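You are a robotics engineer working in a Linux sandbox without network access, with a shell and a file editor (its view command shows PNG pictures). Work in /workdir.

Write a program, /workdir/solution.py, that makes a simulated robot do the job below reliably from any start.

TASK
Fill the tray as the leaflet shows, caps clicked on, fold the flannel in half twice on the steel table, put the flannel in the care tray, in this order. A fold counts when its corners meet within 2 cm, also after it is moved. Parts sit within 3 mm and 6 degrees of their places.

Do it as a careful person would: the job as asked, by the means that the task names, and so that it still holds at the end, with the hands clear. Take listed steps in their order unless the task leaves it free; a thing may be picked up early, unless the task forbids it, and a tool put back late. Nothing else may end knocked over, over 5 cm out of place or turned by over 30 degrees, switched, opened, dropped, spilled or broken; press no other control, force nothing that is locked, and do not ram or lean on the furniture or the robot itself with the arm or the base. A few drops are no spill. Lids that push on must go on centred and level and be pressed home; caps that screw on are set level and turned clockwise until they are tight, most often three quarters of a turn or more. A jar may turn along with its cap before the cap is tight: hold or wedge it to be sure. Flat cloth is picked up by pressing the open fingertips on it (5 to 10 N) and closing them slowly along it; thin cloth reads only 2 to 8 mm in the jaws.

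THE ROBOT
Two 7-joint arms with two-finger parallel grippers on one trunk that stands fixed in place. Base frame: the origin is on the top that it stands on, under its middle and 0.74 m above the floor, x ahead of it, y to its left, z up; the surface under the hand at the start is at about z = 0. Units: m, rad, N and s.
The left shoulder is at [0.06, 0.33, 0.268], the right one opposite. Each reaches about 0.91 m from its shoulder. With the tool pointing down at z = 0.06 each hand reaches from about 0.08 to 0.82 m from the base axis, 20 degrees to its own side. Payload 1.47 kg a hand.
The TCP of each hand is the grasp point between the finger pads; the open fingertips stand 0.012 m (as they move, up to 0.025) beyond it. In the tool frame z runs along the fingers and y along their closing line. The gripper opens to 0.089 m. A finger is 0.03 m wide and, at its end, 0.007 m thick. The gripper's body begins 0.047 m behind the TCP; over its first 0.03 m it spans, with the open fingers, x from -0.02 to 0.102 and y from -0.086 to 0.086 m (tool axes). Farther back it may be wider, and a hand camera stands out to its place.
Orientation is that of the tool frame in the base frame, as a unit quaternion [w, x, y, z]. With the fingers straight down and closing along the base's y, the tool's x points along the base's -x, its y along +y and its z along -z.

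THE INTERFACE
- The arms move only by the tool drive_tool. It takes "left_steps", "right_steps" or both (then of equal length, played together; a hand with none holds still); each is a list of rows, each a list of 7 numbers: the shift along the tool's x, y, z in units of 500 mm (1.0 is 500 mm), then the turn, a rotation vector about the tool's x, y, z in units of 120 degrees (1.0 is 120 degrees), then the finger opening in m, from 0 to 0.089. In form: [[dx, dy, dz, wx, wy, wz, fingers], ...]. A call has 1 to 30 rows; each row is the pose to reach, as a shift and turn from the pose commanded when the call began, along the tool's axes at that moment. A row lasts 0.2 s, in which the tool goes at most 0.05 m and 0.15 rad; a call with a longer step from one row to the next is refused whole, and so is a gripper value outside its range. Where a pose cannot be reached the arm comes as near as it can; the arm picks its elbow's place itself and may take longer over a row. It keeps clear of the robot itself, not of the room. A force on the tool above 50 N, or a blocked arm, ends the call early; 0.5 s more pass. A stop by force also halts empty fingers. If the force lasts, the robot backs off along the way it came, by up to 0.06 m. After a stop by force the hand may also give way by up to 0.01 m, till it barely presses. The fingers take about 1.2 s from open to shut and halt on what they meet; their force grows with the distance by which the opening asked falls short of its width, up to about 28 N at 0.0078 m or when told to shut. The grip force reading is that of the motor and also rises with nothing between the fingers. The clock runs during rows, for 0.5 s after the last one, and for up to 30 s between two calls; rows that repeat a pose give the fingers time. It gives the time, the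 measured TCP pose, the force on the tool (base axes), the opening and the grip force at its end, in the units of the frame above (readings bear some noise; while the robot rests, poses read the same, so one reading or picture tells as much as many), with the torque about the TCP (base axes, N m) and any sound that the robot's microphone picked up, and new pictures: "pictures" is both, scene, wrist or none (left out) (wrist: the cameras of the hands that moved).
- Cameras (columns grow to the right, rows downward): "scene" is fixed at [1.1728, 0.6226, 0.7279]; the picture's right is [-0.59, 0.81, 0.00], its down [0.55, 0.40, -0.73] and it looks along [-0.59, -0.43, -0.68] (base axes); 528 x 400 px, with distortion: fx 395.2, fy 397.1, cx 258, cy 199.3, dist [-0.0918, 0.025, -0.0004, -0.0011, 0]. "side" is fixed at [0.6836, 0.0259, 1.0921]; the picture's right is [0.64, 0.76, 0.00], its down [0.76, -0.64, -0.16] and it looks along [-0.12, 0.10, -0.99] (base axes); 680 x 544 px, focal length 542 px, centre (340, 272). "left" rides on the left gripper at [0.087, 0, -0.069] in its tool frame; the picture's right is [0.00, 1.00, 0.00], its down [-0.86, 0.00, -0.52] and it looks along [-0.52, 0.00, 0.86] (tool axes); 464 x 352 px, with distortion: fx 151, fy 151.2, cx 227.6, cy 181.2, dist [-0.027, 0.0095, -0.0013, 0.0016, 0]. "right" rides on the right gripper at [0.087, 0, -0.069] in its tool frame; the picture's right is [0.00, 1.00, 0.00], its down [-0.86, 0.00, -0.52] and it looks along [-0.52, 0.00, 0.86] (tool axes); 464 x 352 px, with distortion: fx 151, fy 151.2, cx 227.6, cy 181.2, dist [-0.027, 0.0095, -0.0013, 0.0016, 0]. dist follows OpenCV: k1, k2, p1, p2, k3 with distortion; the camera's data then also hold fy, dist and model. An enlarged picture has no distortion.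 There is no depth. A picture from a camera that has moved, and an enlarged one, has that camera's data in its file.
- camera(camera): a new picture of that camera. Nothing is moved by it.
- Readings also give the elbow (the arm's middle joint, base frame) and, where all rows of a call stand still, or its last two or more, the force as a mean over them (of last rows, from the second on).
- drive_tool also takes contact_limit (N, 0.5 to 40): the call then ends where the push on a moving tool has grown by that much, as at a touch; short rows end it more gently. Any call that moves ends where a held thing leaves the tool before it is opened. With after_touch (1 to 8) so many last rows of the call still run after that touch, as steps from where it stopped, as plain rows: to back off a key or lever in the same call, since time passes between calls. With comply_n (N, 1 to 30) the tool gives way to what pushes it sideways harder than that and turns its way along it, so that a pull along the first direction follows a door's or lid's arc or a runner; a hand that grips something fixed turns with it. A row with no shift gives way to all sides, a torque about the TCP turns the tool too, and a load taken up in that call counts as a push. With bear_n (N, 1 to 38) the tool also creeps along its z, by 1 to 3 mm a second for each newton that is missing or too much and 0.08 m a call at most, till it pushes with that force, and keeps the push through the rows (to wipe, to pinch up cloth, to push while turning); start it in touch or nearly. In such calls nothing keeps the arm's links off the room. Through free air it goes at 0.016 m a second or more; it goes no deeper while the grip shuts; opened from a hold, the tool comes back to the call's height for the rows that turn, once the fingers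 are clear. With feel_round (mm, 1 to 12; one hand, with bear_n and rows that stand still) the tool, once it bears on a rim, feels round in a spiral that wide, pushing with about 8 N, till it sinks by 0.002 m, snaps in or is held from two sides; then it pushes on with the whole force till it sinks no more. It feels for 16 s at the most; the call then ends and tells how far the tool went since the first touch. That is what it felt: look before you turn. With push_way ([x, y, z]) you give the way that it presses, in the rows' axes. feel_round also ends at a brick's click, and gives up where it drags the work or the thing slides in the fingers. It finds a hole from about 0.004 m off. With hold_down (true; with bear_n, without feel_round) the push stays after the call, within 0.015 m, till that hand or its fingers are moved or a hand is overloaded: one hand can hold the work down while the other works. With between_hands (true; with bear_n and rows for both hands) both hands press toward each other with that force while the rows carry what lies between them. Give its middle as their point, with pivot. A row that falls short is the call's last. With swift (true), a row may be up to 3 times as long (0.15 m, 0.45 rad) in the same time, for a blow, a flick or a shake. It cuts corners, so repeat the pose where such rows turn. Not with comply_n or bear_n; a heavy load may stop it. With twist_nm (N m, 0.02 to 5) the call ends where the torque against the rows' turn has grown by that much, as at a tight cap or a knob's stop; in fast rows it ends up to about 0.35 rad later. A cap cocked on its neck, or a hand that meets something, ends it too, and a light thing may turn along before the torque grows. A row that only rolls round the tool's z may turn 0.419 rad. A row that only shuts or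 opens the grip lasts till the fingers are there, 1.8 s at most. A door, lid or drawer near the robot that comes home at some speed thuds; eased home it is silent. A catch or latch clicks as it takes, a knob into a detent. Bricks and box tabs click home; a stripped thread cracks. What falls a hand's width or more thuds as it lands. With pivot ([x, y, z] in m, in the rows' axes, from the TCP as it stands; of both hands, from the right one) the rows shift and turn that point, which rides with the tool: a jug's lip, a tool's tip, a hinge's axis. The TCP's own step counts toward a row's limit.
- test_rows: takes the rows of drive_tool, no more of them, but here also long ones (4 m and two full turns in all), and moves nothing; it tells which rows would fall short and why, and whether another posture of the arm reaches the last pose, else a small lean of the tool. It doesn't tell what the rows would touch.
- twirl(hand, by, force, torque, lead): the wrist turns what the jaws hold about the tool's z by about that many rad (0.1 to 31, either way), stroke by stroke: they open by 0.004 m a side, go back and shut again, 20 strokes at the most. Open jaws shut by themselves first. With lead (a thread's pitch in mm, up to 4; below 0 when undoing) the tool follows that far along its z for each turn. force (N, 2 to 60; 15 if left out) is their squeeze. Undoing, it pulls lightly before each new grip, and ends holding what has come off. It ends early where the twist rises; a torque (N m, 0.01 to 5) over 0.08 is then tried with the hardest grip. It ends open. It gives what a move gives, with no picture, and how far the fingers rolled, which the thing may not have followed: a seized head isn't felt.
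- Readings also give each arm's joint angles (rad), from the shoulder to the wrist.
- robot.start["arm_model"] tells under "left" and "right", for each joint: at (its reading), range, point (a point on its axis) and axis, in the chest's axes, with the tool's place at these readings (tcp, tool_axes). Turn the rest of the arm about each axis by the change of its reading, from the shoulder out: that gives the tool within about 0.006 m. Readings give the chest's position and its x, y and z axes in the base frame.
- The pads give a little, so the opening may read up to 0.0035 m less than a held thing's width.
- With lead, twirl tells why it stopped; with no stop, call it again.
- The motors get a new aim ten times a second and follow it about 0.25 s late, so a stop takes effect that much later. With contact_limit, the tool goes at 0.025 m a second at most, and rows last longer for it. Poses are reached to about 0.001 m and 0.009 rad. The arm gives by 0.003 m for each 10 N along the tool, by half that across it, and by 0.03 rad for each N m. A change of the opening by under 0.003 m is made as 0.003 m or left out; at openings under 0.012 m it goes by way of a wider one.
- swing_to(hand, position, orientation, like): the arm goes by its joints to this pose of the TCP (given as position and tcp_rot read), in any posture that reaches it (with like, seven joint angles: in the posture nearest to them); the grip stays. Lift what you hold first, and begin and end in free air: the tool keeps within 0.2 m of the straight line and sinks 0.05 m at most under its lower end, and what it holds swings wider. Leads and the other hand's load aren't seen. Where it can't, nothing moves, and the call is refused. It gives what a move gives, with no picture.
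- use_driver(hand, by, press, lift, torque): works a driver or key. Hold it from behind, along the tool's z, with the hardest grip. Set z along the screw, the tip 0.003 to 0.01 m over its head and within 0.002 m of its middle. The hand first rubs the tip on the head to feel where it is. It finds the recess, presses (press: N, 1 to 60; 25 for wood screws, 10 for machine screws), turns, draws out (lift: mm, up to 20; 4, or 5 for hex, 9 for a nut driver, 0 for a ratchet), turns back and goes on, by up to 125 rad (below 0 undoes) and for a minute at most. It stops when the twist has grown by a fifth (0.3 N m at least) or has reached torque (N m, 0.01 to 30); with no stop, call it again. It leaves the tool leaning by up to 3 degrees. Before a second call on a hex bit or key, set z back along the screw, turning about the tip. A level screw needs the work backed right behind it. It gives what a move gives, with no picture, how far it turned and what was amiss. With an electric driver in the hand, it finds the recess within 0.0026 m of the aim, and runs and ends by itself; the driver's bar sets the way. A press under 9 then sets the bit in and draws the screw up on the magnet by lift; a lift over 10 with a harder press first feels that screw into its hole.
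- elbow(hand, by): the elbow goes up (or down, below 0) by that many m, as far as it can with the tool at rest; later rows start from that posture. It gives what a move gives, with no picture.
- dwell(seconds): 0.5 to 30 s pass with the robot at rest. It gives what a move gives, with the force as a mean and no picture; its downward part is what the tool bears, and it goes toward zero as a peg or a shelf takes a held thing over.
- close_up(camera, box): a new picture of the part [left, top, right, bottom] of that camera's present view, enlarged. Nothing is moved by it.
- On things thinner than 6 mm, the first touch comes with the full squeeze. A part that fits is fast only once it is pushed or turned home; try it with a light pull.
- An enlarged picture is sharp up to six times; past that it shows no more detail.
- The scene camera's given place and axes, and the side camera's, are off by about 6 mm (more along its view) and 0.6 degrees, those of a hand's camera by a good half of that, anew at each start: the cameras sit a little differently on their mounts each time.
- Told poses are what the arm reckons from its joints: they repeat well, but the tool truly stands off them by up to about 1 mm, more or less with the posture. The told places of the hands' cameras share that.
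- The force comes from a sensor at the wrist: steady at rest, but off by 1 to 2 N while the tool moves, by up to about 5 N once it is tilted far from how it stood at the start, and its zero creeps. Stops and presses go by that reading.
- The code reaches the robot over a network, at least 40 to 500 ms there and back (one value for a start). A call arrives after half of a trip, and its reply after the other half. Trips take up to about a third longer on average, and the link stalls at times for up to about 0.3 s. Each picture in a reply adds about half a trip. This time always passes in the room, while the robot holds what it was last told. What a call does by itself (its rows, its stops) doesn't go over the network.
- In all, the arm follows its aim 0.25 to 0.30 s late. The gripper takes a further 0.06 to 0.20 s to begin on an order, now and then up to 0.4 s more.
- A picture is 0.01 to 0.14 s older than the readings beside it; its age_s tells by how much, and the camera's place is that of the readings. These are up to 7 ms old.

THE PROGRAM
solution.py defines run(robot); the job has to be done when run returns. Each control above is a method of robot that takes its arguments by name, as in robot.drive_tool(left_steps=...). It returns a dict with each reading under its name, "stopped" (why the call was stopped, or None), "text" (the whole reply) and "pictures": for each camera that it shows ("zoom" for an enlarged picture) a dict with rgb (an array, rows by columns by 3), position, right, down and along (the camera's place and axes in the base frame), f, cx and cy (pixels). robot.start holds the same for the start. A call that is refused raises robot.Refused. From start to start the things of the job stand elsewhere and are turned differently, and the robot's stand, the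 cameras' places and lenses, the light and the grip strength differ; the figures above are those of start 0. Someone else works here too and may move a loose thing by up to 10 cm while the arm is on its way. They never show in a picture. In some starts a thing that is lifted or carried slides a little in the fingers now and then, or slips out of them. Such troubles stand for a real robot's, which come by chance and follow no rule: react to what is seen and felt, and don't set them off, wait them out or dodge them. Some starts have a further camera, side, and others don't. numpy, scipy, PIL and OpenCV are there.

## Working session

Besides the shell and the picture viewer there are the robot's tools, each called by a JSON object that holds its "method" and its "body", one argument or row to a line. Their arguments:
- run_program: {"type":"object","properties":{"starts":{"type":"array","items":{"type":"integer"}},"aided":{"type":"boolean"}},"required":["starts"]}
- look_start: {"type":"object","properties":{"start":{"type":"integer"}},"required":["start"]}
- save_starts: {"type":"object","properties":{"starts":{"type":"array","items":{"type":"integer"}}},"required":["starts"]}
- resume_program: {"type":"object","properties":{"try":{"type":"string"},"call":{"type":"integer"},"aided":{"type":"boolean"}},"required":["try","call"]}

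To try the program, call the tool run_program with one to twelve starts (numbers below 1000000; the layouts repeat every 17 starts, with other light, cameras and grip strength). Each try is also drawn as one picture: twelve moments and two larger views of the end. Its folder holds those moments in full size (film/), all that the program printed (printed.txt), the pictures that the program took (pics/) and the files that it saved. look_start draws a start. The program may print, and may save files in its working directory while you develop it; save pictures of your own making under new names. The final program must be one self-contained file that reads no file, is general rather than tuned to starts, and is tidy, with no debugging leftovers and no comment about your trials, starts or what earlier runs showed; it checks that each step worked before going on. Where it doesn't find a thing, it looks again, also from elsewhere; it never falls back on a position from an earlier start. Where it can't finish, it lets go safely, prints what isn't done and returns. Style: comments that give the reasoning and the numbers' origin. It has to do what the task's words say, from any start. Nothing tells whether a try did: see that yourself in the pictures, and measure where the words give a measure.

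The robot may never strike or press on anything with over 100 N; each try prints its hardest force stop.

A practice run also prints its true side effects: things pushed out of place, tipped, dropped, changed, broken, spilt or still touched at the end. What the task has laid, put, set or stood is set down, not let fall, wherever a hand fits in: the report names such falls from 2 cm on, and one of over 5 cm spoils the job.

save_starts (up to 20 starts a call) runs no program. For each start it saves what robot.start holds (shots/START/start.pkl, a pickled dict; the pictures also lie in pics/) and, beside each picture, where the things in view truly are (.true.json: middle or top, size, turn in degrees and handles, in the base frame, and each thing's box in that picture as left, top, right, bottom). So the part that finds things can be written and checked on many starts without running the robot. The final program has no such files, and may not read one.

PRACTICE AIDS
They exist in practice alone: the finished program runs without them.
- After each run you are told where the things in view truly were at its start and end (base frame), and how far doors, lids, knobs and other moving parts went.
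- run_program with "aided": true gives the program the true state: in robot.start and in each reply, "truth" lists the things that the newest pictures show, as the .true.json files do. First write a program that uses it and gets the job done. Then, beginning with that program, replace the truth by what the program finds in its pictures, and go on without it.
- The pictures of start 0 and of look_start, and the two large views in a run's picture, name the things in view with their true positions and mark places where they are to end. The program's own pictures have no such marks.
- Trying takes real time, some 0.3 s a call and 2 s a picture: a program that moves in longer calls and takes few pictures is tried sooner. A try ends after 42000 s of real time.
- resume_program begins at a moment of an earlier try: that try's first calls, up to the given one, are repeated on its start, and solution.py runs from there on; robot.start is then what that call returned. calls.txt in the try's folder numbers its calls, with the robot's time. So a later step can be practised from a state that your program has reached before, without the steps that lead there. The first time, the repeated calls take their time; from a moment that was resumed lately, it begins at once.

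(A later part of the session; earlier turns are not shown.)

{"method": "run_program", "body": {
  "starts": [102,103,104,105,106,107,109,111,113,114,115,117],
  "aided": true
}}

```text
start 102: the program ran to its end; ended at 297 s after 220 calls; force stops 0; side effects: none; picture: runs/010_start102/film.png
truly, at the start (base frame, m): antiseptic spray bottle middle [0.823, 0.283, 0.042], turned -81.0 degrees; mouth drops bottle middle [0.614, 0.524, 0.036], turned 22.0 degrees; wound gel jar middle [0.712, 0.596, 0.026], turned 56.0 degrees; wound powder shaker middle [0.801, 0.412, 0.033], turned 138.0 degrees; swab tube middle [0.739, 0.352, 0.038], turned -35.0 degrees; orange cap middle [0.695, 0.179, 0.013], turned 151.0 degrees; blue cap middle [0.52, -0.024, 0.012], turned 20.0 degrees; white cap middle [0.414, 0.072, 0.008], turned 113.0 degrees; yellow cap middle [0.357, -0.141, 0.009], turned 44.0 degrees; red cap middle [0.757, 0.267, 0.01], turned -94.0 degrees; flannel middle [0.245, 0.031, 0.021], its own corners [[0.175, -0.036, 0.003], [0.222, 0.057, 0.003], [0.247, 0.084, 0.058], [0.322, -0.071, 0.003]], 30% lying open; steel table top [0.322, 0.244, 0.0], turned 45.0 degrees; care tray inside top [0.513, 0.336, 0.004], turned 45.0 degrees; care tray middle [0.532, 0.316, 0.017], turned 45.0 degrees; leaflet middle [0.311, 0.556, 0.133], turned 45.0 degrees
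truly, at the end (base frame, m): antiseptic spray bottle middle [0.545, 0.173, 0.054], turned -48.0 degrees; mouth drops bottle middle [0.577, 0.206, 0.048], turned 29.0 degrees; wound gel jar middle [0.612, 0.24, 0.038], turned 81.0 degrees; wound powder shaker middle [0.68, 0.212, 0.017], turned -7.0 degrees; swab tube middle [0.68, 0.309, 0.05], turned -31.0 degrees; orange cap middle [0.545, 0.173, 0.091], turned 172.0 degrees; blue cap middle [0.577, 0.206, 0.08], turned 87.0 degrees; white cap middle [0.612, 0.24, 0.064], turned 167.0 degrees; yellow cap middle [0.357, -0.14, 0.009], turned 44.0 degrees; red cap middle [0.68, 0.309, 0.086], turned -90.0 degrees; flannel middle [0.245, 0.031, 0.021], its own corners [[0.175, -0.036, 0.003], [0.222, 0.057, 0.003], [0.247, 0.084, 0.058], [0.322, -0.071, 0.003]], 30% lying open; steel table top [0.322, 0.244, 0.0], turned 45.0 degrees; care tray inside top [0.515, 0.336, 0.004], turned 45.0 degrees; care tray middle [0.535, 0.316, 0.017], turned 45.0 degrees; leaflet middle [0.311, 0.556, 0.133], turned 45.0 degrees

start 103: the program ran to its end; ended at 377 s after 225 calls; force stops 0; side effects: none; picture: runs/010_start103/film.png
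truly, at the start (base frame, m): antiseptic spray bottle middle [0.781, 0.289, 0.042], turned 151.0 degrees; mouth drops bottle middle [0.684, 0.411, 0.036], turned -120.0 degrees; wound gel jar middle [0.746, 0.341, 0.026], turned 117.0 degrees; wound powder shaker middle [0.662, 0.643, 0.033], turned -53.0 degrees; swab tube middle [0.639, 0.468, 0.038], turned 72.0 degrees; orange cap middle [0.399, -0.066, 0.013], turned -65.0 degrees; blue cap middle [0.396, 0.066, 0.012], turned 29.0 degrees; white cap middle [0.475, 0.062, 0.008], turned 84.0 degrees; yellow cap middle [0.574, 0.066, 0.009], turned -115.0 degrees; red cap middle [0.61, 0.138, 0.01], turned -94.0 degrees; flannel middle [0.28, -0.085, 0.019], its own corners [[0.206, -0.148, 0.003], [0.281, -0.054, 0.003], [0.328, 0.054, 0.021], [0.343, -0.192, 0.003]], 35% lying open; steel table top [0.322, 0.244, 0.0], turned 45.0 degrees; care tray inside top [0.534, 0.291, 0.004], turned -142.0 degrees; leaflet middle [0.321, 0.545, 0.133], turned 45.0 degrees; care tray middle [0.517, 0.313, 0.017], turned -142.0 degrees
truly, at the end (base frame, m): antiseptic spray bottle middle [0.527, 0.455, 0.054], turned -177.0 degrees; mouth drops bottle middle [0.49, 0.428, 0.048], turned -121.0 degrees; wound gel jar middle [0.451, 0.399, 0.038], turned -155.0 degrees; wound powder shaker middle [0.409, 0.367, 0.045], turned -30.0 degrees; swab tube middle [0.372, 0.34, 0.05], turned 89.0 degrees; orange cap middle [0.399, -0.066, 0.013], turned -65.0 degrees; blue cap middle [0.49, 0.428, 0.08], turned 80.0 degrees; white cap middle [0.451, 0.399, 0.064], turned 128.0 degrees; yellow cap middle [0.409, 0.367, 0.077], turned -76.0 degrees; red cap middle [0.372, 0.34, 0.086], turned -47.0 degrees; flannel middle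 [0.28, -0.085, 0.019], its own corners [[0.206, -0.148, 0.003], [0.281, -0.054, 0.003], [0.328, 0.054, 0.021], [0.343, -0.192, 0.003]], 35% lying open; steel table top [0.322, 0.244, 0.0], turned 45.0 degrees; care tray inside top [0.532, 0.289, 0.004], turned -143.0 degrees; care tray middle [0.515, 0.311, 0.017], turned -143.0 degrees; leaflet middle [0.321, 0.545, 0.133], turned 45.0 degrees

start 104: the program ran to its end; ended at 393 s after 254 calls; force stops 0; side effects: none; picture: runs/010_start104/film.png
truly, at the start (base frame, m): antiseptic spray bottle middle [0.715, 0.514, 0.042], turned 46.0 degrees; mouth drops bottle middle [0.543, 0.5, 0.036], turned 46.0 degrees; wound gel jar middle [0.57, 0.446, 0.026], turned 104.0 degrees; wound powder shaker middle [0.834, 0.405, 0.033], turned 36.0 degrees; swab tube middle [0.625, 0.37, 0.038], turned 36.0 degrees; orange cap middle [0.676, 0.386, 0.013], turned 70.0 degrees; blue cap middle [0.726, 0.344, 0.012], turned -106.0 degrees; white cap middle [0.639, 0.123, 0.008], turned 57.0 degrees; yellow cap middle [0.578, 0.025, 0.009], turned 6.0 degrees; red cap middle [0.716, 0.232, 0.01], turned -109.0 degrees; flannel middle [0.32, -0.075, 0.019], its own corners [[0.244, -0.137, 0.003], [0.302, -0.046, 0.003], [0.379, 0.071, 0.032], [0.381, -0.187, 0.003]], 38% lying open; steel table top [0.322, 0.244, 0.0], turned 45.0 degrees; care tray inside top [0.448, 0.21, 0.004], turned 144.0 degrees; leaflet middle [0.369, 0.562, 0.133], turned 46.0 degrees; care tray middle [0.464, 0.232, 0.017], turned 144.0 degrees
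truly, at the end (base frame, m): antiseptic spray bottle middle [0.601, 0.254, 0.054], turned 49.0 degrees; mouth drops bottle middle [0.565, 0.283, 0.048], turned 46.0 degrees; wound gel jar middle [0.528, 0.313, 0.038], turned 122.0 degrees; wound powder shaker middle [0.488, 0.347, 0.045], turned 38.0 degrees; swab tube middle [0.451, 0.376, 0.05], turned 41.0 degrees; orange cap middle [0.711, 0.322, 0.015], turned -1.0 degrees; blue cap middle [0.565, 0.283, 0.08], turned -113.0 degrees; white cap middle [0.528, 0.313, 0.064], turned 56.0 degrees; yellow cap middle [0.488, 0.347, 0.077], turned 13.0 degrees; red cap middle [0.451, 0.376, 0.086], turned -124.0 degrees; flannel middle [0.32, -0.075, 0.019], its own corners [[0.244, -0.137, 0.003], [0.302, -0.046, 0.003], [0.379, 0.071, 0.032], [0.381, -0.187, 0.003]], 38% lying open; steel table top [0.322, 0.244, 0.0], turned 45.0 degrees; care tray inside top [0.442, 0.208, 0.004], turned 141.0 degrees; care tray middle [0.459, 0.23, 0.017], turned 141.0 degrees; leaflet middle [0.369, 0.562, 0.133], turned 46.0 degrees

start 105: the program ran to its end; ended at 461 s after 251 calls; force stops 0; side effects: ck drops cap on the floor; picture: runs/010_start105/film.png
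truly, at the start (base frame, m): antiseptic spray bottle middle [0.777, 0.538, 0.042], turned 136.0 degrees; mouth drops bottle middle [0.68, 0.198, 0.036], turned -47.0 degrees; wound gel jar middle [0.798, 0.446, 0.026], turned 117.0 degrees; wound powder shaker middle [0.591, 0.531, 0.033], turned 11.0 degrees; swab tube middle [0.713, 0.44, 0.038], turned -55.0 degrees; orange cap middle [0.413, 0.036, 0.013], turned -50.0 degrees; blue cap middle [0.492, 0.111, 0.012], turned -95.0 degrees; white cap middle [0.32, 0.167, 0.008], turned -136.0 degrees; yellow cap middle [0.531, 0.018, 0.009], turned -37.0 degrees; red cap middle [0.58, 0.041, 0.01], turned -87.0 degrees; flannel middle [0.258, 0.002, 0.02], its own corners [[0.194, -0.067, 0.003], [0.243, 0.028, 0.003], [0.295, 0.145, 0.003], [0.33, -0.096, 0.003]], 35% lying open; steel table top [0.322, 0.244, 0.0], turned 45.0 degrees; care tray inside top [0.513, 0.336, 0.004], turned 45.0 degrees; leaflet middle [0.297, 0.515, 0.133], turned 57.0 degrees; care tray middle [0.532, 0.316, 0.017], turned 45.0 degrees
truly, at the end (base frame, m): antiseptic spray bottle middle [0.542, 0.179, 0.054], turned 91.0 degrees; mouth drops bottle middle [0.577, 0.209, 0.048], turned 30.0 degrees; wound gel jar middle [0.613, 0.24, 0.038], turned 164.0 degrees; wound powder shaker middle [0.653, 0.275, 0.045], turned 14.0 degrees; swab tube middle [0.687, 0.305, 0.05], turned -18.0 degrees; orange cap middle [0.644, 0.097, 0.013], turned -168.0 degrees; blue cap middle [1.361, -0.271, -0.727], turned 30.0 degrees; white cap middle [0.613, 0.24, 0.064], turned -157.0 degrees; yellow cap middle [0.653, 0.275, 0.077], turned -5.0 degrees; red cap middle [0.687, 0.305, 0.086], turned -14.0 degrees; flannel middle [0.258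, 0.002, 0.02], its own corners [[0.194, -0.067, 0.003], [0.243, 0.028, 0.003], [0.295, 0.145, 0.003], [0.33, -0.096, 0.003]], 35% lying open; steel table top [0.322, 0.244, 0.0], turned 45.0 degrees; care tray inside top [0.524, 0.343, 0.004], turned 41.0 degrees; care tray middle [0.542, 0.323, 0.017], turned 41.0 degrees; leaflet middle [0.297, 0.515, 0.133], turned 57.0 degrees

start 106: the program ran to its end; ended at 324 s after 217 calls; force stops 0; side effects: none; picture: runs/010_start106/film.png
truly, at the start (base frame, m): antiseptic spray bottle middle [0.654, 0.381, 0.042], turned -170.0 degrees; mouth drops bottle middle [0.612, 0.446, 0.036], turned 174.0 degrees; wound gel jar middle [0.701, 0.441, 0.026], turned -107.0 degrees; wound powder shaker middle [0.617, 0.532, 0.033], turned 58.0 degrees; swab tube middle [0.578, 0.479, 0.038], turned -44.0 degrees; orange cap middle [0.796, 0.34, 0.013], turned -163.0 degrees; blue cap middle [0.714, 0.309, 0.012], turned -176.0 degrees; white cap middle [0.485, 0.049, 0.008], turned 106.0 degrees; yellow cap middle [0.423, -0.033, 0.009], turned -14.0 degrees; red cap middle [0.72, 0.103, 0.01], turned 123.0 degrees; flannel middle [0.285, -0.106, 0.022], its own corners [[0.239, -0.182, 0.003], [0.277, -0.087, 0.002], [0.265, 0.036, 0.011], [0.352, -0.206, 0.016]], 24% lying open; steel table top [0.322, 0.173, 0.0], turned 45.0 degrees; care tray inside top [0.513, 0.265, 0.004], turned 45.0 degrees; leaflet middle [0.365, 0.489, 0.133], turned 47.0 degrees; care tray middle [0.532, 0.246, 0.017], turned 45.0 degrees
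truly, at the end (base frame, m): antiseptic spray bottle middle [0.545, 0.102, 0.054], turned -146.0 degrees; mouth drops bottle middle [0.577, 0.134, 0.048], turned -86.0 degrees; wound gel jar middle [0.612, 0.169, 0.038], turned -79.0 degrees; wound powder shaker middle [0.647, 0.206, 0.045], turned 80.0 degrees; swab tube middle [0.585, 0.314, 0.015], turned -77.0 degrees; orange cap middle [0.545, 0.102, 0.091], turned -151.0 degrees; blue cap middle [0.577, 0.134, 0.08], turned -158.0 degrees; white cap middle [0.612, 0.169, 0.064], turned 111.0 degrees; yellow cap middle [0.647, 0.206, 0.077], turned -22.0 degrees; red cap middle [0.719, 0.103, 0.01], turned 123.0 degrees; flannel middle [0.285, -0.106, 0.022], its own corners [[0.239, -0.182, 0.003], [0.277, -0.087, 0.002], [0.265, 0.036, 0.011], [0.352, -0.206, 0.016]], 24% lying open; steel table top [0.322, 0.173, 0.0], turned 45.0 degrees; care tray inside top [0.515, 0.265, 0.004], turned 45.0 degrees; care tray middle [0.534, 0.245, 0.017], turned 45.0 degrees; leaflet middle [0.365, 0.489, 0.133], turned 47.0 degrees

start 107: the program ran to its end; ended at 382 s after 249 calls; force stops 0; side effects: none; picture: runs/010_start107/film.png
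truly, at the start (base frame, m): antiseptic spray bottle middle [0.703, 0.221, 0.042], turned -20.0 degrees; mouth drops bottle middle [0.761, 0.439, 0.036], turned 118.0 degrees; wound gel jar middle [0.733, 0.564, 0.026], turned -92.0 degrees; wound powder shaker middle [0.65, 0.479, 0.033], turned -52.0 degrees; swab tube middle [0.777, 0.341, 0.038], turned 111.0 degrees; orange cap middle [0.388, 0.077, 0.013], turned -143.0 degrees; blue cap middle [0.415, -0.09, 0.012], turned -15.0 degrees; white cap middle [0.466, 0.065, 0.008], turned 90.0 degrees; yellow cap middle [0.594, 0.133, 0.009], turned 27.0 degrees; red cap middle [0.539, 0.101, 0.01], turned -61.0 degrees; flannel middle [0.241, 0.012, 0.021], its own corners [[0.2, -0.064, 0.003], [0.23, 0.034, 0.003], [0.219, 0.155, 0.013], [0.316, -0.086, 0.011]], 25% lying open; steel table top [0.322, 0.244, 0.0], turned 45.0 degrees; care tray inside top [0.486, 0.281, 0.004], turned 135.0 degrees; care tray middle [0.505, 0.3, 0.017], turned 135.0 degrees; leaflet middle [0.306, 0.561, 0.133], turned 39.0 degrees
truly, at the end (base frame, m): antiseptic spray bottle middle [0.65, 0.306, 0.054], turned -13.0 degrees; mouth drops bottle middle [0.618, 0.339, 0.048], turned 121.0 degrees; wound gel jar middle [0.586, 0.375, 0.038], turned -102.0 degrees; wound powder shaker middle [0.549, 0.411, 0.045], turned -43.0 degrees; swab tube middle [0.516, 0.444, 0.05], turned 125.0 degrees; orange cap middle [0.65, 0.306, 0.091], turned -144.0 degrees; blue cap middle [0.618, 0.339, 0.08], turned -15.0 degrees; white cap middle [0.586, 0.375, 0.064], turned 95.0 degrees; yellow cap middle [0.549, 0.411, 0.077], turned 42.0 degrees; red cap middle [0.516, 0.444, 0.086], turned -78.0 degrees; flannel middle [0.241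, 0.012, 0.021], its own corners [[0.2, -0.064, 0.003], [0.23, 0.034, 0.003], [0.219, 0.155, 0.013], [0.316, -0.086, 0.011]], 25% lying open; steel table top [0.322, 0.244, 0.0], turned 45.0 degrees; care tray inside top [0.487, 0.279, 0.004], turned 134.0 degrees; care tray middle [0.507, 0.298, 0.017], turned 134.0 degrees; leaflet middle [0.306, 0.561, 0.133], turned 39.0 degrees

start 109: the program ran to its end; ended at 372 s after 244 calls; force stops 0; side effects: none; picture: runs/010_start109/film.png
truly, at the start (base frame, m): antiseptic spray bottle middle [0.727, 0.6, 0.042], turned 98.0 degrees; mouth drops bottle middle [0.706, 0.542, 0.036], turned -98.0 degrees; wound gel jar middle [0.64, 0.591, 0.026], turned -12.0 degrees; wound powder shaker middle [0.687, 0.462, 0.033], turned 59.0 degrees; swab tube middle [0.713, 0.381, 0.038], turned -52.0 degrees; orange cap middle [0.775, 0.337, 0.013], turned 172.0 degrees; blue cap middle [0.768, 0.469, 0.012], turned -34.0 degrees; white cap middle [0.612, 0.123, 0.008], turned 74.0 degrees; yellow cap middle [0.469, 0.099, 0.009], turned 139.0 degrees; red cap middle [0.783, 0.231, 0.01], turned -89.0 degrees; flannel middle [0.291, -0.065, 0.021], its own corners [[0.21, -0.12, 0.003], [0.289, -0.045, 0.003], [0.339, 0.069, 0.003], [0.278, -0.135, 0.019]], 24% lying open; steel table top [0.322, 0.244, 0.0], turned 45.0 degrees; care tray inside top [0.513, 0.336, 0.004], turned 45.0 degrees; leaflet middle [0.327, 0.528, 0.133], turned 34.0 degrees; care tray middle [0.532, 0.316, 0.017], turned 45.0 degrees
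truly, at the end (base frame, m): antiseptic spray bottle middle [0.545, 0.171, 0.054], turned 47.0 degrees; mouth drops bottle middle [0.578, 0.204, 0.048], turned -91.0 degrees; wound gel jar middle [0.612, 0.238, 0.038], turned 2.0 degrees; wound powder shaker middle [0.649, 0.274, 0.045], turned 72.0 degrees; swab tube middle [0.682, 0.306, 0.05], turned -15.0 degrees; orange cap middle [0.545, 0.171, 0.091], turned -163.0 degrees; blue cap middle [0.578, 0.204, 0.08], turned -20.0 degrees; white cap middle [0.612, 0.238, 0.064], turned 116.0 degrees; yellow cap middle [0.649, 0.274, 0.077], turned 165.0 degrees; red cap middle [0.682, 0.306, 0.086], turned -38.0 degrees; flannel middle [0.291, -0.065, 0.021], its own corners [[0.21, -0.12, 0.003], [0.289, -0.045, 0.003], [0.339, 0.069, 0.003], [0.278, -0.135, 0.019]], 24% lying open; steel table top [0.322, 0.244, 0.0], turned 45.0 degrees; care tray inside top [0.517, 0.334, 0.004], turned 45.0 degrees; care tray middle [0.536, 0.315, 0.017], turned 45.0 degrees; leaflet middle [0.327, 0.528, 0.133], turned 34.0 degrees

start 111: the program ran to its end; ended at 306 s after 243 calls; force stops 0; side effects: none; picture: runs/010_start111/film.png
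truly, at the start (base frame, m): antiseptic spray bottle middle [0.666, 0.515, 0.042], turned -40.0 degrees; mouth drops bottle middle [0.578, 0.498, 0.036], turned 65.0 degrees; wound gel jar middle [0.672, 0.221, 0.026], turned 85.0 degrees; wound powder shaker middle [0.735, 0.278, 0.033], turned 177.0 degrees; swab tube middle [0.624, 0.469, 0.038], turned -147.0 degrees; orange cap middle [0.439, 0.132, 0.013], turned 75.0 degrees; blue cap middle [0.363, 0.176, 0.012], turned -158.0 degrees; white cap middle [0.374, 0.024, 0.008], turned -153.0 degrees; yellow cap middle [0.507, 0.029, 0.009], turned 78.0 degrees; red cap middle [0.522, 0.127, 0.01], turned 139.0 degrees; flannel middle [0.215, -0.002, 0.018], its own corners [[0.187, -0.097, 0.003], [0.19, 0.025, 0.003], [0.178, 0.143, 0.003], [0.33, -0.053, 0.003]], 36% lying open; steel table top [0.286, 0.279, 0.0], turned 45.0 degrees; care tray inside top [0.477, 0.371, 0.004], turned 45.0 degrees; leaflet middle [0.328, 0.55, 0.133], turned 42.0 degrees; care tray middle [0.497, 0.352, 0.017], turned 45.0 degrees
truly, at the end (base frame, m): antiseptic spray bottle middle [0.512, 0.206, 0.054], turned -34.0 degrees; mouth drops bottle middle [0.544, 0.239, 0.048], turned 72.0 degrees; wound gel jar middle [0.578, 0.273, 0.038], turned 137.0 degrees; wound powder shaker middle [0.615, 0.31, 0.045], turned -150.0 degrees; swab tube middle [0.647, 0.343, 0.05], turned -123.0 degrees; orange cap middle [0.512, 0.206, 0.091], turned 103.0 degrees; blue cap middle [0.544, 0.239, 0.08], turned -117.0 degrees; white cap middle [0.578, 0.273, 0.064], turned -88.0 degrees; yellow cap middle [0.615, 0.31, 0.077], turned 143.0 degrees; red cap middle [0.647, 0.343, 0.086], turned -124.0 degrees; flannel middle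 [0.215, -0.002, 0.018], its own corners [[0.187, -0.097, 0.003], [0.19, 0.025, 0.003], [0.178, 0.143, 0.003], [0.33, -0.053, 0.003]], 36% lying open; steel table top [0.286, 0.279, 0.0], turned 45.0 degrees; care tray inside top [0.482, 0.369, 0.004], turned 45.0 degrees; care tray middle [0.502, 0.35, 0.017], turned 45.0 degrees; leaflet middle [0.328, 0.55, 0.133], turned 42.0 degrees

start 113: the program ran to its end; ended at 328 s after 230 calls; force stops 0; side effects: none; picture: runs/010_start113/film.png
truly, at the start (base frame, m): antiseptic spray bottle middle [0.652, 0.479, 0.042], turned 147.0 degrees; mouth drops bottle middle [0.752, 0.251, 0.036], turned 138.0 degrees; wound gel jar middle [0.694, 0.434, 0.026], turned -96.0 degrees; wound powder shaker middle [0.752, 0.53, 0.033], turned -78.0 degrees; swab tube middle [0.637, 0.137, 0.038], turned -159.0 degrees; orange cap middle [0.794, 0.36, 0.013], turned -122.0 degrees; blue cap middle [0.852, 0.43, 0.012], turned 37.0 degrees; white cap middle [0.721, 0.182, 0.008], turned -129.0 degrees; yellow cap middle [0.587, 0.098, 0.009], turned -64.0 degrees; red cap middle [0.342, 0.183, 0.01], turned 171.0 degrees; flannel middle [0.257, -0.015, 0.017], its own corners [[0.193, -0.089, 0.003], [0.235, 0.005, 0.003], [0.277, 0.136, 0.021], [0.339, -0.117, 0.003]], 38% lying open; steel table top [0.322, 0.244, 0.0], turned 45.0 degrees; care tray inside top [0.513, 0.336, 0.004], turned 45.0 degrees; leaflet middle [0.297, 0.518, 0.133], turned 58.0 degrees; care tray middle [0.532, 0.316, 0.017], turned 45.0 degrees
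truly, at the end (base frame, m): antiseptic spray bottle middle [0.551, 0.172, 0.054], turned 157.0 degrees; mouth drops bottle middle [0.583, 0.206, 0.048], turned -99.0 degrees; wound gel jar middle [0.617, 0.24, 0.038], turned -77.0 degrees; wound powder shaker middle [0.807, 0.536, 0.017], turned -83.0 degrees; swab tube middle [0.684, 0.311, 0.05], turned -152.0 degrees; orange cap middle [0.551, 0.172, 0.091], turned -100.0 degrees; blue cap middle [0.583, 0.206, 0.08], turned -106.0 degrees; white cap middle [0.617, 0.24, 0.064], turned -118.0 degrees; yellow cap middle [0.587, 0.099, 0.009], turned -64.0 degrees; red cap middle [0.684, 0.311, 0.086], turned 179.0 degrees; flannel middle [0.257, -0.015, 0.017], its own corners [[0.193, -0.089, 0.003], [0.235, 0.005, 0.003], [0.277, 0.136, 0.021], [0.339, -0.117, 0.003]], 38% lying open; steel table top [0.322, 0.244, 0.0], turned 45.0 degrees; care tray inside top [0.518, 0.334, 0.004], turned 46.0 degrees; care tray middle [0.538, 0.315, 0.017], turned 46.0 degrees; leaflet middle [0.297, 0.518, 0.133], turned 58.0 degrees

start 114: the program ran to its end; ended at 346 s after 249 calls; force stops 0; side effects: none; picture: runs/010_start114/film.png
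truly, at the start (base frame, m): antiseptic spray bottle middle [0.662, 0.192, 0.042], turned -55.0 degrees; mouth drops bottle middle [0.783, 0.526, 0.036], turned 175.0 degrees; wound gel jar middle [0.746, 0.248, 0.026], turned 41.0 degrees; wound powder shaker middle [0.703, 0.496, 0.033], turned 51.0 degrees; swab tube middle [0.742, 0.44, 0.038], turned 66.0 degrees; orange cap middle [0.712, 0.401, 0.013], turned -41.0 degrees; blue cap middle [0.79, 0.328, 0.012], turned -38.0 degrees; white cap middle [0.649, 0.118, 0.008], turned -142.0 degrees; yellow cap middle [0.485, 0.128, 0.009], turned -78.0 degrees; red cap middle [0.575, 0.119, 0.01], turned -66.0 degrees; flannel middle [0.323, -0.04, 0.018], its own corners [[0.292, -0.132, 0.003], [0.296, -0.014, 0.003], [0.292, 0.108, 0.003], [0.432, -0.098, 0.003]], 37% lying open; steel table top [0.322, 0.244, 0.0], turned 45.0 degrees; care tray inside top [0.513, 0.336, 0.004], turned 45.0 degrees; leaflet middle [0.323, 0.49, 0.133], turned 41.0 degrees; care tray middle [0.532, 0.316, 0.017], turned 45.0 degrees
truly, at the end (base frame, m): antiseptic spray bottle middle [0.546, 0.171, 0.054], turned -57.0 degrees; mouth drops bottle middle [0.578, 0.204, 0.048], turned -124.0 degrees; wound gel jar middle [0.612, 0.237, 0.038], turned 102.0 degrees; wound powder shaker middle [0.649, 0.274, 0.045], turned 78.0 degrees; swab tube middle [0.682, 0.307, 0.05], turned 90.0 degrees; orange cap middle [0.546, 0.171, 0.091], turned -30.0 degrees; blue cap middle [0.578, 0.204, 0.08], turned -1.0 degrees; white cap middle [0.612, 0.237, 0.064], turned -101.0 degrees; yellow cap middle [0.649, 0.274, 0.077], turned -67.0 degrees; red cap middle [0.682, 0.307, 0.086], turned 24.0 degrees; flannel middle [0.323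, -0.04, 0.018], its own corners [[0.292, -0.132, 0.003], [0.296, -0.014, 0.003], [0.292, 0.108, 0.003], [0.432, -0.098, 0.003]], 37% lying open; steel table top [0.322, 0.244, 0.0], turned 45.0 degrees; care tray inside top [0.516, 0.334, 0.004], turned 45.0 degrees; care tray middle [0.536, 0.314, 0.017], turned 45.0 degrees; leaflet middle [0.323, 0.49, 0.133], turned 41.0 degrees

start 115: the program ran to its end; ended at 442 s after 246 calls; force stops 0; side effects: none; picture: runs/010_start115/film.png
truly, at the start (base frame, m): antiseptic spray bottle middle [0.696, 0.526, 0.042], turned -22.0 degrees; mouth drops bottle middle [0.724, 0.464, 0.036], turned -36.0 degrees; wound gel jar middle [0.632, 0.393, 0.026], turned -178.0 degrees; wound powder shaker middle [0.739, 0.391, 0.033], turned 151.0 degrees; swab tube middle [0.708, 0.253, 0.038], turned -38.0 degrees; orange cap middle [0.664, 0.046, 0.013], turned 23.0 degrees; blue cap middle [0.749, 0.139, 0.012], turned -164.0 degrees; white cap middle [0.397, -0.198, 0.008], turned 26.0 degrees; yellow cap middle [0.451, -0.066, 0.009], turned 31.0 degrees; red cap middle [0.696, 0.08, 0.01], turned 135.0 degrees; flannel middle [0.253, -0.083, 0.017], its own corners [[0.167, -0.14, 0.003], [0.24, -0.061, 0.003], [0.328, 0.062, 0.003], [0.31, -0.202, 0.003]], 38% lying open; steel table top [0.322, 0.173, 0.0], turned 45.0 degrees; care tray inside top [0.517, 0.181, 0.004], turned -142.0 degrees; leaflet middle [0.376, 0.456, 0.133], turned 45.0 degrees; care tray middle [0.501, 0.203, 0.017], turned -142.0 degrees
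truly, at the end (base frame, m): antiseptic spray bottle middle [0.507, 0.344, 0.054], turned -24.0 degrees; mouth drops bottle middle [0.47, 0.317, 0.048], turned 4.0 degrees; wound gel jar middle [0.433, 0.288, 0.038], turned -154.0 degrees; wound powder shaker middle [0.391, 0.256, 0.045], turned -119.0 degrees; swab tube middle [0.354, 0.228, 0.05], turned 26.0 degrees; orange cap middle [0.507, 0.344, 0.091], turned 52.0 degrees; blue cap middle [0.47, 0.317, 0.08], turned -114.0 degrees; white cap middle [0.433, 0.288, 0.064], turned 92.0 degrees; yellow cap middle [0.391, 0.256, 0.077], turned 92.0 degrees; red cap middle [0.354, 0.228, 0.086], turned 133.0 degrees; flannel middle [0.253, -0.083, 0.017], its own corners [[0.167, -0.14, 0.003], [0.24, -0.061, 0.003], [0.328, 0.062, 0.003], [0.31, -0.202, 0.003]], 38% lying open; steel table top [0.322, 0.173, 0.0], turned 45.0 degrees; care tray inside top [0.515, 0.18, 0.004], turned -142.0 degrees; care tray middle [0.498, 0.201, 0.017], turned -142.0 degrees; leaflet middle [0.376, 0.456, 0.133], turned 45.0 degrees

start 117: the program ran to its end; ended at 349 s after 250 calls; force stops 0; side effects: none; picture: runs/010_start117/film.png
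truly, at the start (base frame, m): antiseptic spray bottle middle [0.691, 0.483, 0.042], turned -80.0 degrees; mouth drops bottle middle [0.48, 0.486, 0.036], turned 65.0 degrees; wound gel jar middle [0.743, 0.545, 0.026], turned -175.0 degrees; wound powder shaker middle [0.602, 0.493, 0.033], turned -94.0 degrees; swab tube middle [0.662, 0.353, 0.038], turned 160.0 degrees; orange cap middle [0.757, 0.33, 0.013], turned 4.0 degrees; blue cap middle [0.691, 0.191, 0.012], turned -132.0 degrees; white cap middle [0.548, 0.018, 0.008], turned -9.0 degrees; yellow cap middle [0.608, 0.07, 0.009], turned 92.0 degrees; red cap middle [0.649, 0.128, 0.01], turned -67.0 degrees; flannel middle [0.243, -0.001, 0.017], its own corners [[0.22, -0.106, 0.003], [0.211, 0.021, 0.003], [0.193, 0.143, 0.003], [0.383, -0.012, 0.003]], 40% lying open; steel table top [0.322, 0.244, 0.0], turned 45.0 degrees; care tray inside top [0.436, 0.267, 0.004], turned 52.0 degrees; leaflet middle [0.3, 0.528, 0.133], turned 52.0 degrees; care tray middle [0.458, 0.25, 0.017], turned 52.0 degrees
truly, at the end (base frame, m): antiseptic spray bottle middle [0.487, 0.106, 0.054], turned -75.0 degrees; mouth drops bottle middle [0.516, 0.143, 0.048], turned -136.0 degrees; wound gel jar middle [0.547, 0.18, 0.038], turned -137.0 degrees; wound powder shaker middle [0.578, 0.221, 0.045], turned -85.0 degrees; swab tube middle [0.607, 0.257, 0.05], turned -166.0 degrees; orange cap middle [0.487, 0.106, 0.091], turned 37.0 degrees; blue cap middle [0.516, 0.143, 0.08], turned -82.0 degrees; white cap middle [0.547, 0.18, 0.064], turned 56.0 degrees; yellow cap middle [0.578, 0.221, 0.077], turned 153.0 degrees; red cap middle [0.607, 0.257, 0.086], turned 2.0 degrees; flannel middle [0.243, -0.001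, 0.017], its own corners [[0.22, -0.106, 0.003], [0.211, 0.021, 0.003], [0.193, 0.143, 0.003], [0.383, -0.012, 0.003]], 40% lying open; steel table top [0.322, 0.244, 0.0], turned 45.0 degrees; care tray inside top [0.44, 0.265, 0.004], turned 51.0 degrees; care tray middle [0.461, 0.248, 0.017], turned 51.0 degrees; leaflet middle [0.3, 0.528, 0.133], turned 52.0 degrees
```

```bash
cd /workdir; cut -c1-230 runs/010_start107/log.txt | head -120
```

```text
    camera None {'taken': ''}
    close_up None {'1.58 times; it has an f, cx and cy of its own': ''}
    close_up None {'1.59 times; it has an f, cx and cy of its own': ''}
    camera None {'taken': ''}
    close_up None {'1.58 times; it has an f, cx and cy of its own': ''}
    close_up None {'1.59 times; it has an f, cx and cy of its own': ''}
    camera None {'taken': ''}
    close_up None {'1.58 times; it has an f, cx and cy of its own': ''}
    close_up None {'1.59 times; it has an f, cx and cy of its own': ''}
    close_up None {'3.16 times; it has an f, cx and cy of its own': ''}
rings [np.float64(0.65), np.float64(0.59), np.float64(0.76), np.float64(0.71), np.float64(0.6)]
twist True [0.5828 0.376  0.2409] [ 0.777  0.291 -0.972  1.78   0.253  1.206 -1.751] like [-0.086   0.1763  0.      1.7875 -0.0047  1.179  -1.5688] got [-0.075  0.176 -0.012] 2.2
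    close_up None {'3.45 times; it has an f, cx and cy of its own': ''}
rings [np.float64(0.65), np.float64(0.59), np.float64(0.76), np.float64(0.71), np.float64(0.62)]
    close_up None {'2.64 times; it has an f, cx and cy of its own': ''}
rings [np.float64(0.65), np.float64(0.58), np.float64(0.76), np.float64(0.71), np.float64(0.63)]
    close_up None {'2.25 times; it has an f, cx and cy of its own': ''}
rings [np.float64(0.66), np.float64(0.64), np.float64(0.74), np.float64(0.69), np.float64(0.61)]
    close_up None {'1.94 times; it has an f, cx and cy of its own': ''}
rings [np.float64(0.64), np.float64(0.59), np.float64(0.77), np.float64(0.71), np.float64(0.57)]
    close_up None {'2.40 times; it has an f, cx and cy of its own': ''}
rings [np.float64(0.66), np.float64(0.59), np.float64(0.76), np.float64(0.7), np.float64(0.61)]
mount [-0.0013  0.0014  0.0022  0.0027  0.0002 -0.0004] tray diff [-0.0016  0.0005] -0.5544021811005728 rms mm 0.14887464941035095 t 39.2
    close_up None {'4.19 times; it has an f, cx and cy of its own': ''}
== red bottle t 44 yaw -19 pitch 10 room 0.03 open 0.044 j3 0.005
    close_up None {'2.68 times; it has an f, cx and cy of its own': ''}
grip 0.0221 19.9
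    close_up None {'2.68 times; it has an f, cx and cy of its own': ''}
lifted slide mm [ 0.6 -0.4 -0.2] 0 w 0.0221
    close_up None {'2.60 times; it has an f, cx and cy of its own': ''}
over slide mm [-0.7  0.2  0.3] 1 w 0.0221
ring [-0.0004 -0.0007  0.    ] 0.5983846627957679 room 0.057 yaw -150
    drive_tool stopped in row 3 (left hand): the force on the tool changed by as much as was asked; the commanded pose now li {'stopped in row 3 (left hand)': "the force on the tool changed by as much as was asked; the commanded p
sink z -1.7 xy [-0.1 -0.5] F [0.7, -0.1, -0.5] []
    drive_tool None {'the left tool went since the first touch': [0.0006, 0.0002, -0.0004]}
feel z -22.3 xy [ 1.  -0.6] F [-2.2, -0.5, 9.0] []
    drive_tool stopped in row 3 (left hand): the force on the tool changed by as much as was asked; the commanded pose now li {'stopped in row 3 (left hand)': "the force on the tool changed by as much as was asked; the commanded p
sink z -22.4 xy [ 0.2 -0.8] F [0.2, -0.1, 0.3] []
    close_up None {'2.71 times; it has an f, cx and cy of its own': ''}
in slide mm [-0.9 -0.1 -0.5] 0 w 0.0221
    close_up None {'3.48 times; it has an f, cx and cy of its own': ''}
true [ -0.8  -0.4 -22. ] 0
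    close_up None {'4.05 times; it has an f, cx and cy of its own': ''}
== yellow bottle t 78 yaw -6 pitch 0 room 0.032 open 0.056 j3 -0.127
    close_up None {'2.83 times; it has an f, cx and cy of its own': ''}
grip 0.0341 27.2
    close_up None {'2.83 times; it has an f, cx and cy of its own': ''}
lifted slide mm [ 0.4 -0.1 -0.4] 0 w 0.0341
    close_up None {'2.67 times; it has an f, cx and cy of its own': ''}
over slide mm [-0.7  0.7 -0.2] 0 w 0.0341
ring [-0.0014 -0.001   0.    ] 0.6707202677357111 room 0.012 yaw -150
    drive_tool stopped in row 7 (left hand): the force on the tool changed by as much as was asked; the commanded pose now li {'stopped in row 7 (left hand)': "the force on the tool changed by as much as was asked; the commanded p
sink z -22.2 xy [-0.2 -0.3] F [0.0, 0.4, 0.7] []
    close_up None {'2.85 times; it has an f, cx and cy of its own': ''}
in slide mm [ 0.4  0.  -0.2] 0 w 0.0341
    close_up None {'3.22 times; it has an f, cx and cy of its own': ''}
true [  0.2  -0.4 -22. ] 0
    close_up None {'4.97 times; it has an f, cx and cy of its own': ''}
== white bottle t 95 yaw -1 pitch 10 room 0.036 open 0.06 j3 -0.094
    close_up None {'3.79 times; it has an f, cx and cy of its own': ''}
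grip 0.038 27.8
    close_up None {'3.81 times; it has an f, cx and cy of its own': ''}
lifted slide mm [-0.6  0.7 -0.7] 0 w 0.038
    close_up None {'3.52 times; it has an f, cx and cy of its own': ''}
over slide mm [-0.4 -0.2  0.6] 0 w 0.038
ring [-0.0018 -0.0019  0.    ] 0.7135004916489247 room 0.013 yaw -159
    drive_tool stopped in row 7 (left hand): the force on the tool changed by as much as was asked; the commanded pose now li {'stopped in row 7 (left hand)': "the force on the tool changed by as much as was asked; the commanded p
sink z -21.9 xy [0.7 0.3] F [0.8, 0.0, 0.2] []
    close_up None {'3.81 times; it has an f, cx and cy of its own': ''}
in slide mm [-0.5  0.1  0. ] 0 w 0.038
    close_up None {'3.43 times; it has an f, cx and cy of its own': ''}
true [  0.3   0.4 -22. ] 0
    close_up None {'4.35 times; it has an f, cx and cy of its own': ''}
== blue bottle t 115 yaw -21 pitch 10 room 0.068 open 0.048 j3 -0.028
    close_up None {'2.88 times; it has an f, cx and cy of its own': ''}
grip 0.026 19.6
    close_up None {'2.88 times; it has an f, cx and cy of its own': ''}
lifted slide mm [ 0.8  0.8 -0.5] 0 w 0.026
    close_up None {'2.71 times; it has an f, cx and cy of its own': ''}
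over slide mm [0.7 0.5 0.3] 0 w 0.026
ring [-0.0023 -0.0022  0.    ] 0.5393865217322231 room 0.013 yaw -163
    drive_tool stopped in row 8 (left hand): the force on the tool changed by as much as was asked; the commanded pose now li {'stopped in row 8 (left hand)': "the force on the tool changed by as much as was asked; the commanded p
sink z -21.9 xy [-0.3 -0.4] F [0.8, 0.5, 0.3] []
    close_up None {'2.86 times; it has an f, cx and cy of its own': ''}
in slide mm [0.8 0.3 0.2] 0 w 0.026
    close_up None {'3.45 times; it has an f, cx and cy of its own': ''}
true [  0.4  -1.1 -22. ] 0
    close_up None {'3.57 times; it has an f, cx and cy of its own': ''}
== orange bottle t 130 yaw -25 pitch 0 room 0.042 open 0.052 j3 0.04
    close_up None {'2.20 times; it has an f, cx and cy of its own': ''}
grip 0.0299 24.5
    close_up None {'2.17 times; it has an f, cx and cy of its own': ''}
lifted slide mm [ 0.  -0.1  0.4] 0 w 0.0299
    close_up None {'2.06 times; it has an f, cx and cy of its own': ''}
over slide mm [ 0.1 -0.2 -0.1] 0 w 0.0299
ring [-0.0028 -0.0041  0.    ] 0.5897717210957063 room 0.014 yaw -156
    drive_tool stopped in row 7 (left hand): the force on the tool changed by as much as was asked; the commanded pose now li {'stopped in row 7 (left hand)': "the force on the tool changed by as much as was asked; the commanded p
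sink z -21.8 xy [0.1 0.1] F [0.0, 0.3, 0.6] []
    close_up None {'2.16 times; it has an f, cx and cy of its own': ''}
in slide mm [-0.3 -0.1  0.2] 0 w 0.0296
    close_up None {'3.19 times; it has an f, cx and cy of its own': ''}
true [ -0.2   0.4 -22. ] 0
    close_up None {'5.78 times; it has an f, cx and cy of its own': ''}
== red cap t 146 yaw -21 pitch 0 room 0.009 open 0.046 j3 0.14
    close_up None {'4.21 times; it has an f, cx and cy of its own': ''}
grip 0.0237 28.0
    close_up None {'4.21 times; it has an f, cx and cy of its own': ''}
lifted slide mm [ 0.   0.3 -0.4] 0 w 0.0237
    close_up None {'3.61 times; it has an f, cx and cy of its own': ''}
over slide mm [-0.2 -0.4 -0.4] 0 w 0.0237
host [-0.7992 -1.4244  8.    ]
    drive_tool stopped in row 4 (left hand): the force on the tool changed by as much as was asked; the commanded pose now li {'stopped in row 4 (left hand)': "the force on the tool changed by as much as was asked; the commanded p
sink z -2.5 xy [ 0.8 -0.3] F [-0.2, -0.1, 1.2] []
    drive_tool None {'the left tool went since the first touch': [-0.0006, -0.0006, -0.0004]}
feel z -3.4 xy [ 0.7 -0.2] F [0.0, -0.5, 6.6] []
    drive_tool stopped in row 3 (left hand): the force on the tool changed by as much as was asked; the commanded pose now li {'stopped in row 3 (left hand)': "the force on the tool changed by as much as was asked; the commanded p
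push z -4.1 xy [ 0.5 -0.5] F [0.9, -0.6, -0.1] ['heard: snap']
    drive_tool stopped in row 3 (left hand): the force on the tool changed by as much as was asked; the commanded pose now li {'stopped in row 3 (left hand)': "the force on the tool changed by as much as was asked; the commanded p
push z -4.2 xy [ 0.7 -0.2] F [0.4, -0.4, 1.1] []
    drive_tool stopped in row 3 (left hand): the force on the tool changed by as much as was asked; the commanded pose now li {'stopped in row 3 (left hand)': "the force on the tool changed by as much as was asked; the commanded p
```

```bash
cd /workdir && cat > w/lg.sh <<'E'
grep -v "close_up None\|camera None\|the force on the tool changed by as much\|^rings\|^twist True" $1 | sed 's/np.float64//g' | cut -c1-${2:-170}
E
sh w/lg.sh runs/010_start107/log.txt | sed -n '/red cap/,$p' | grep -v "slide\|^grip"; echo; for s in 102 103 104 105 106 107 109 111 113 114 115 117; do echo $s; grep -h "mount\|MOVED\|TROUBLE\|REFUSED\|Trace" runs/010_start$s/log.txt | cut -c1-200 | grep -v "care tray inside" | head -14; done
```

```text
== red cap t 146 yaw -21 pitch 0 room 0.009 open 0.046 j3 0.14
host [-0.7992 -1.4244  8.    ]
sink z -2.5 xy [ 0.8 -0.3] F [-0.2, -0.1, 1.2] []
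    drive_tool None {'the left tool went since the first touch': [-0.0006, -0.0006, -0.0004]}
feel z -3.4 xy [ 0.7 -0.2] F [0.0, -0.5, 6.6] []
push z -4.1 xy [ 0.5 -0.5] F [0.9, -0.6, -0.1] ['heard: snap']
push z -4.2 xy [ 0.7 -0.2] F [0.4, -0.4, 1.1] []
push z -4.2 xy [ 0.1 -0.8] F [1.0, -0.8, 1.4] []
push z -4.2 xy [ 0.4 -0.7] F [0.4, -0.2, 1.8] []
touch z 11.7 xy [-0.5  0.1] F [0.3, 0.1, 0.7] []
tip z 0.0955 cap top 0.096
press z 11.2 xy [5.7 3.1] F [-5.3, -0.6, 32.3] []
true [-1.8 -0.4 -4. ] 0
== yellow cap t 193 yaw -35 pitch 0 room 0.032 open 0.056 j3 0.133
host [-0.7986 -1.4346  8.    ]
sink z -1.0 xy [0.  0.1] F [0.3, -0.2, 0.3] []
    drive_tool None {'the left tool went since the first touch': [0.0002, -0.0011, -0.0008]}
feel z -1.9 xy [ 1.2 -1.1] F [-0.6, -1.1, 9.2] []
push z -2.6 xy [ 2.5 -0.6] F [0.2, 0.0, -0.1] []
push z -3.1 xy [ 2.9 -0.8] F [0.0, 0.4, 0.8] []
push z -3.2 xy [ 3.2 -0.6] F [0.0, 0.4, 1.0] []
push z -3.2 xy [ 2.8 -1.1] F [0.1, 0.3, 1.4] []
touch z 13.2 xy [2.4 0.1] F [0.0, 0.1, 0.5] []
tip z 0.08660000000000001 cap top 0.08800000000000001
    drive_tool None {'heard': 'snap'}
press z 11.8 xy [4.9 1.5] F [-11.6, -1.7, 32.6] ['heard: snap']
true [ 2.2 -0.4 -2. ] 0
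== white cap t 242 yaw -63 pitch 0 room 0.014 open 0.062 j3 0.3
host [ 0.2865 -0.6008  8.    ]
sink z 1.2 xy [ 0.5 -0.4] F [0.0, 0.1, 0.4] []
    drive_tool None {'the left tool went since the first touch': [0.0005, 0.0005, -0.0007]}
feel z 0.1 xy [2.3 0.4] F [-1.5, -1.1, 9.3] []
push z 0.0 xy [1.2 0.2] F [0.9, -0.7, 0.6] []
push z 0.0 xy [1.3 0.3] F [0.8, -1.6, 1.6] []
push z 0.1 xy [1.2 0.6] F [0.8, -1.7, 1.8] []
push z 0.2 xy [0.8 0.6] F [2.1, -1.9, 1.7] []
touch z 13.5 xy [0.9 0.6] F [0.0, 0.1, 0.5] []
tip z 0.07239999999999999 cap top 0.07400000000000001
    drive_tool None {'heard': 'snap'}
press z 11.9 xy [4.8 1.3] F [-10.4, -1.3, 31.0] ['heard: snap']
true [4.3 0.4 0. ] 0
== blue cap t 287 yaw -50 pitch 0 room 0.086 open 0.048 j3 0.393
host [ 4.3513 -1.1282  8.    ]
sink z 6.6 xy [ 2.8 -0.6] F [0.1, 0.1, 0.0] []
    drive_tool None {'the left tool went since the first touch': [-0.0007, -0.0004, -0.0013]}
feel z -7.4 xy [ 2.9 -0.5] F [0.2, -0.2, 7.5] []
push z -7.3 xy [ 5.2 -1.1] F [-0.1, -0.1, 1.5] []
push z -7.4 xy [ 5.4 -1.4] F [0.3, 0.2, 1.9] []
push z -7.5 xy [ 4.6 -0.7] F [0.0, 0.2, 1.8] []
push z -7.5 xy [ 4.7 -0.5] F [0.0, -0.2, 1.9] []
touch z 12.9 xy [ 4.8 -0.4] F [0.0, 0.1, 0.7] []
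tip z 0.09259999999999999 cap top 0.094
    drive_tool None {'heard': 'snap'}
press z 11.4 xy [9.1 1.5] F [-7.7, 1.4, 27.5] ['heard: snap']
true [ 5.4 -1.1 -8. ] 0
== orange cap t 336 yaw -38 pitch 0 room 0.042 open 0.052 j3 0.4
host [5.8095 0.3962 8.    ]
sink z 6.7 xy [3.9 0.1] F [0.2, 0.3, -0.3] []
    drive_tool None {'the left tool went since the first touch': [0.0003, -0.0001, -0.0003]}
feel z -9.8 xy [ 6.2 -0.4] F [0.2, 0.5, 7.9] []
push z -9.6 xy [ 7.7 -0.5] F [-0.9, 0.0, 2.3] []
push z -9.7 xy [ 7.7 -0.7] F [-0.2, 0.1, 0.9] []
push z -9.7 xy [ 7.6 -0.9] F [0.0, 0.1, 1.4] []
push z -9.7 xy [ 7.5 -0.9] F [0.0, 0.0, 1.2] []
touch z 12.3 xy [ 6.  -0.4] F [-0.2, 0.1, 0.6] []
tip z 0.10439999999999999 cap top 0.105
    drive_tool None {'heard': 'snap'}
press z 11.3 xy [9.1 0.3] F [-9.1, 1.9, 26.5] ['heard: snap']
true [  5.8   0.4 -10. ] 0
end [('orange bottle', [-4.8, 0.5, 12.0]), ('blue bottle', [-4.5, 0.2, 12.0]), ('white bottle', [-4.2, -2.2, 12.0]), ('yellow bottle', [-4.4, -1.0, 12.0]), ('red bottle',

102
mount [-0.0026 -0.0001  0.0028  0.     -0.001   0.0009] tray diff [0.0007 0.0009] -0.04971045767256484 rms mm 0.1574728094649944 t 41.6
   MOVED orange cap [0.695, 0.179, 0.013] [0.704, 0.178, 0.013] t 113.4 tcp [0.6421, 0.2739, 0.1369]
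TROUBLE stopped in row 8 (left hand): the held thing left the tool; the commanded pose is now the measured one
   MOVED orange cap [0.704, 0.178, 0.013] [0.714, 0.175, 0.013] t 114.6 tcp [0.642, 0.2743, 0.1367]
TROUBLE no bottle
103
mount [-0.0072  0.0013  0.0033  0.0006  0.0065  0.0003] tray diff [ 0.0001 -0.0006] -0.1521664205432507 rms mm 0.14045383962398744 t 50.9
104
mount [ 0.0007  0.004   0.0029  0.0055  0.002  -0.0011] tray diff [-0.0011  0.0002] -0.24630463532142186 rms mm 0.14999009628615093 t 41.8
   MOVED care tray [0.464, 0.232, 0.017] [0.46, 0.231, 0.017] t 74.2 tcp [0.4496, 0.3773, 0.0703]
   MOVED wound gel jar [0.57, 0.446, 0.026] [0.576, 0.459, 0.026] t 104.9 tcp [0.5721, 0.4489, 0.0621]
105
mount [ 0.0002 -0.002  -0.0013  0.0038 -0.0048  0.0005] tray diff [-0.0007  0.0014] 0.16472316130606848 rms mm 0.11218405769940522 t 48.4
   MOVED care tray [0.533, 0.316, 0.017] [0.538, 0.319, 0.017] t 131.2 tcp [0.6076, 0.2376, 0.0715]
   MOVED mouth drops bottle [0.576, 0.205, 0.048] [0.573, 0.209, 0.048] t 196.1 tcp [0.6829, 0.3057, 0.0697]
   MOVED wound gel jar [0.611, 0.24, 0.038] [0.615, 0.239, 0.038] t 350.3 tcp [0.6162, 0.2385, 0.0956]
106
mount [-0.0052 -0.0012  0.0009 -0.0008 -0.0018  0.0004] tray diff [-0.      0.0005] 0.38126551282825144 rms mm 0.12309354324028009 t 46.1
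TROUBLE stopped in row 8 (left hand): the held thing left the tool; the commanded pose is now the measured one
TROUBLE no bottle
107
mount [-0.0013  0.0014  0.0022  0.0027  0.0002 -0.0004] tray diff [-0.0016  0.0005] -0.5544021811005728 rms mm 0.14887464941035095 t 39.2
109
mount [-0.0016  0.0011  0.0031 -0.0023  0.0067 -0.0009] tray diff [0.0005 0.0009] -0.023480849347178853 rms mm 0.14875971671354274 t 45.3
   MOVED antiseptic spray bottle [0.542, 0.172, 0.054] [0.545, 0.169, 0.054] t 253.9 tcp [0.6103, 0.238, 0.0845]
   MOVED orange cap [0.542, 0.172, 0.091] [0.545, 0.169, 0.091] t 253.9 tcp [0.6103, 0.238, 0.0845]
   MOVED wound powder shaker [0.649, 0.274, 0.045] [0.647, 0.275, 0.052] t 285.0 tcp [0.6455, 0.275, 0.1015]
   MOVED wound powder shaker [0.647, 0.275, 0.052] [0.648, 0.274, 0.045] t 302.8 tcp [0.6471, 0.2743, 0.0936]
111
mount [-0.0017  0.0037  0.0052 -0.0038 -0.0079 -0.0012] tray diff [-0.0006  0.0005] 0.0391277768780561 rms mm 0.1662360438331162 t 41.6
113
mount [ 0.0011 -0.0007  0.0041  0.0003  0.0059  0.0005] tray diff [0.0004 0.0016] -0.07967393062754517 rms mm 0.12966304551901273 t 41.6
TROUBLE stopped in row 3 (left hand): the held thing left the tool; the commanded pose is now the measured one
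TROUBLE no bottle
114
mount [ 0.0031 -0.0042 -0.0026  0.0011  0.0033  0.0004] tray diff [0.0006 0.0013] 0.0869652502231334 rms mm 0.11818020225601722 t 44.5
115
mount [-0.0009  0.0008 -0.0014  0.0027 -0.0053  0.0002] tray diff [-0.0011 -0.0009] -0.08886497246737328 rms mm 0.1398559532707835 t 53.1
   MOVED swab tube [0.355, 0.227, 0.05] [0.359, 0.226, 0.05] t 236.2 tcp [0.3649, 0.2226, 0.12]
   MOVED swab tube [0.359, 0.226, 0.05] [0.355, 0.228, 0.05] t 237.9 tcp [0.3593, 0.2251, 0.1259]
117
mount [-0.0004  0.0023  0.005  -0.0022  0.0056  0.    ] tray diff [-0.0007  0.0003] -0.16363141558121347 rms mm 0.14545575407576994 t 45.6
```

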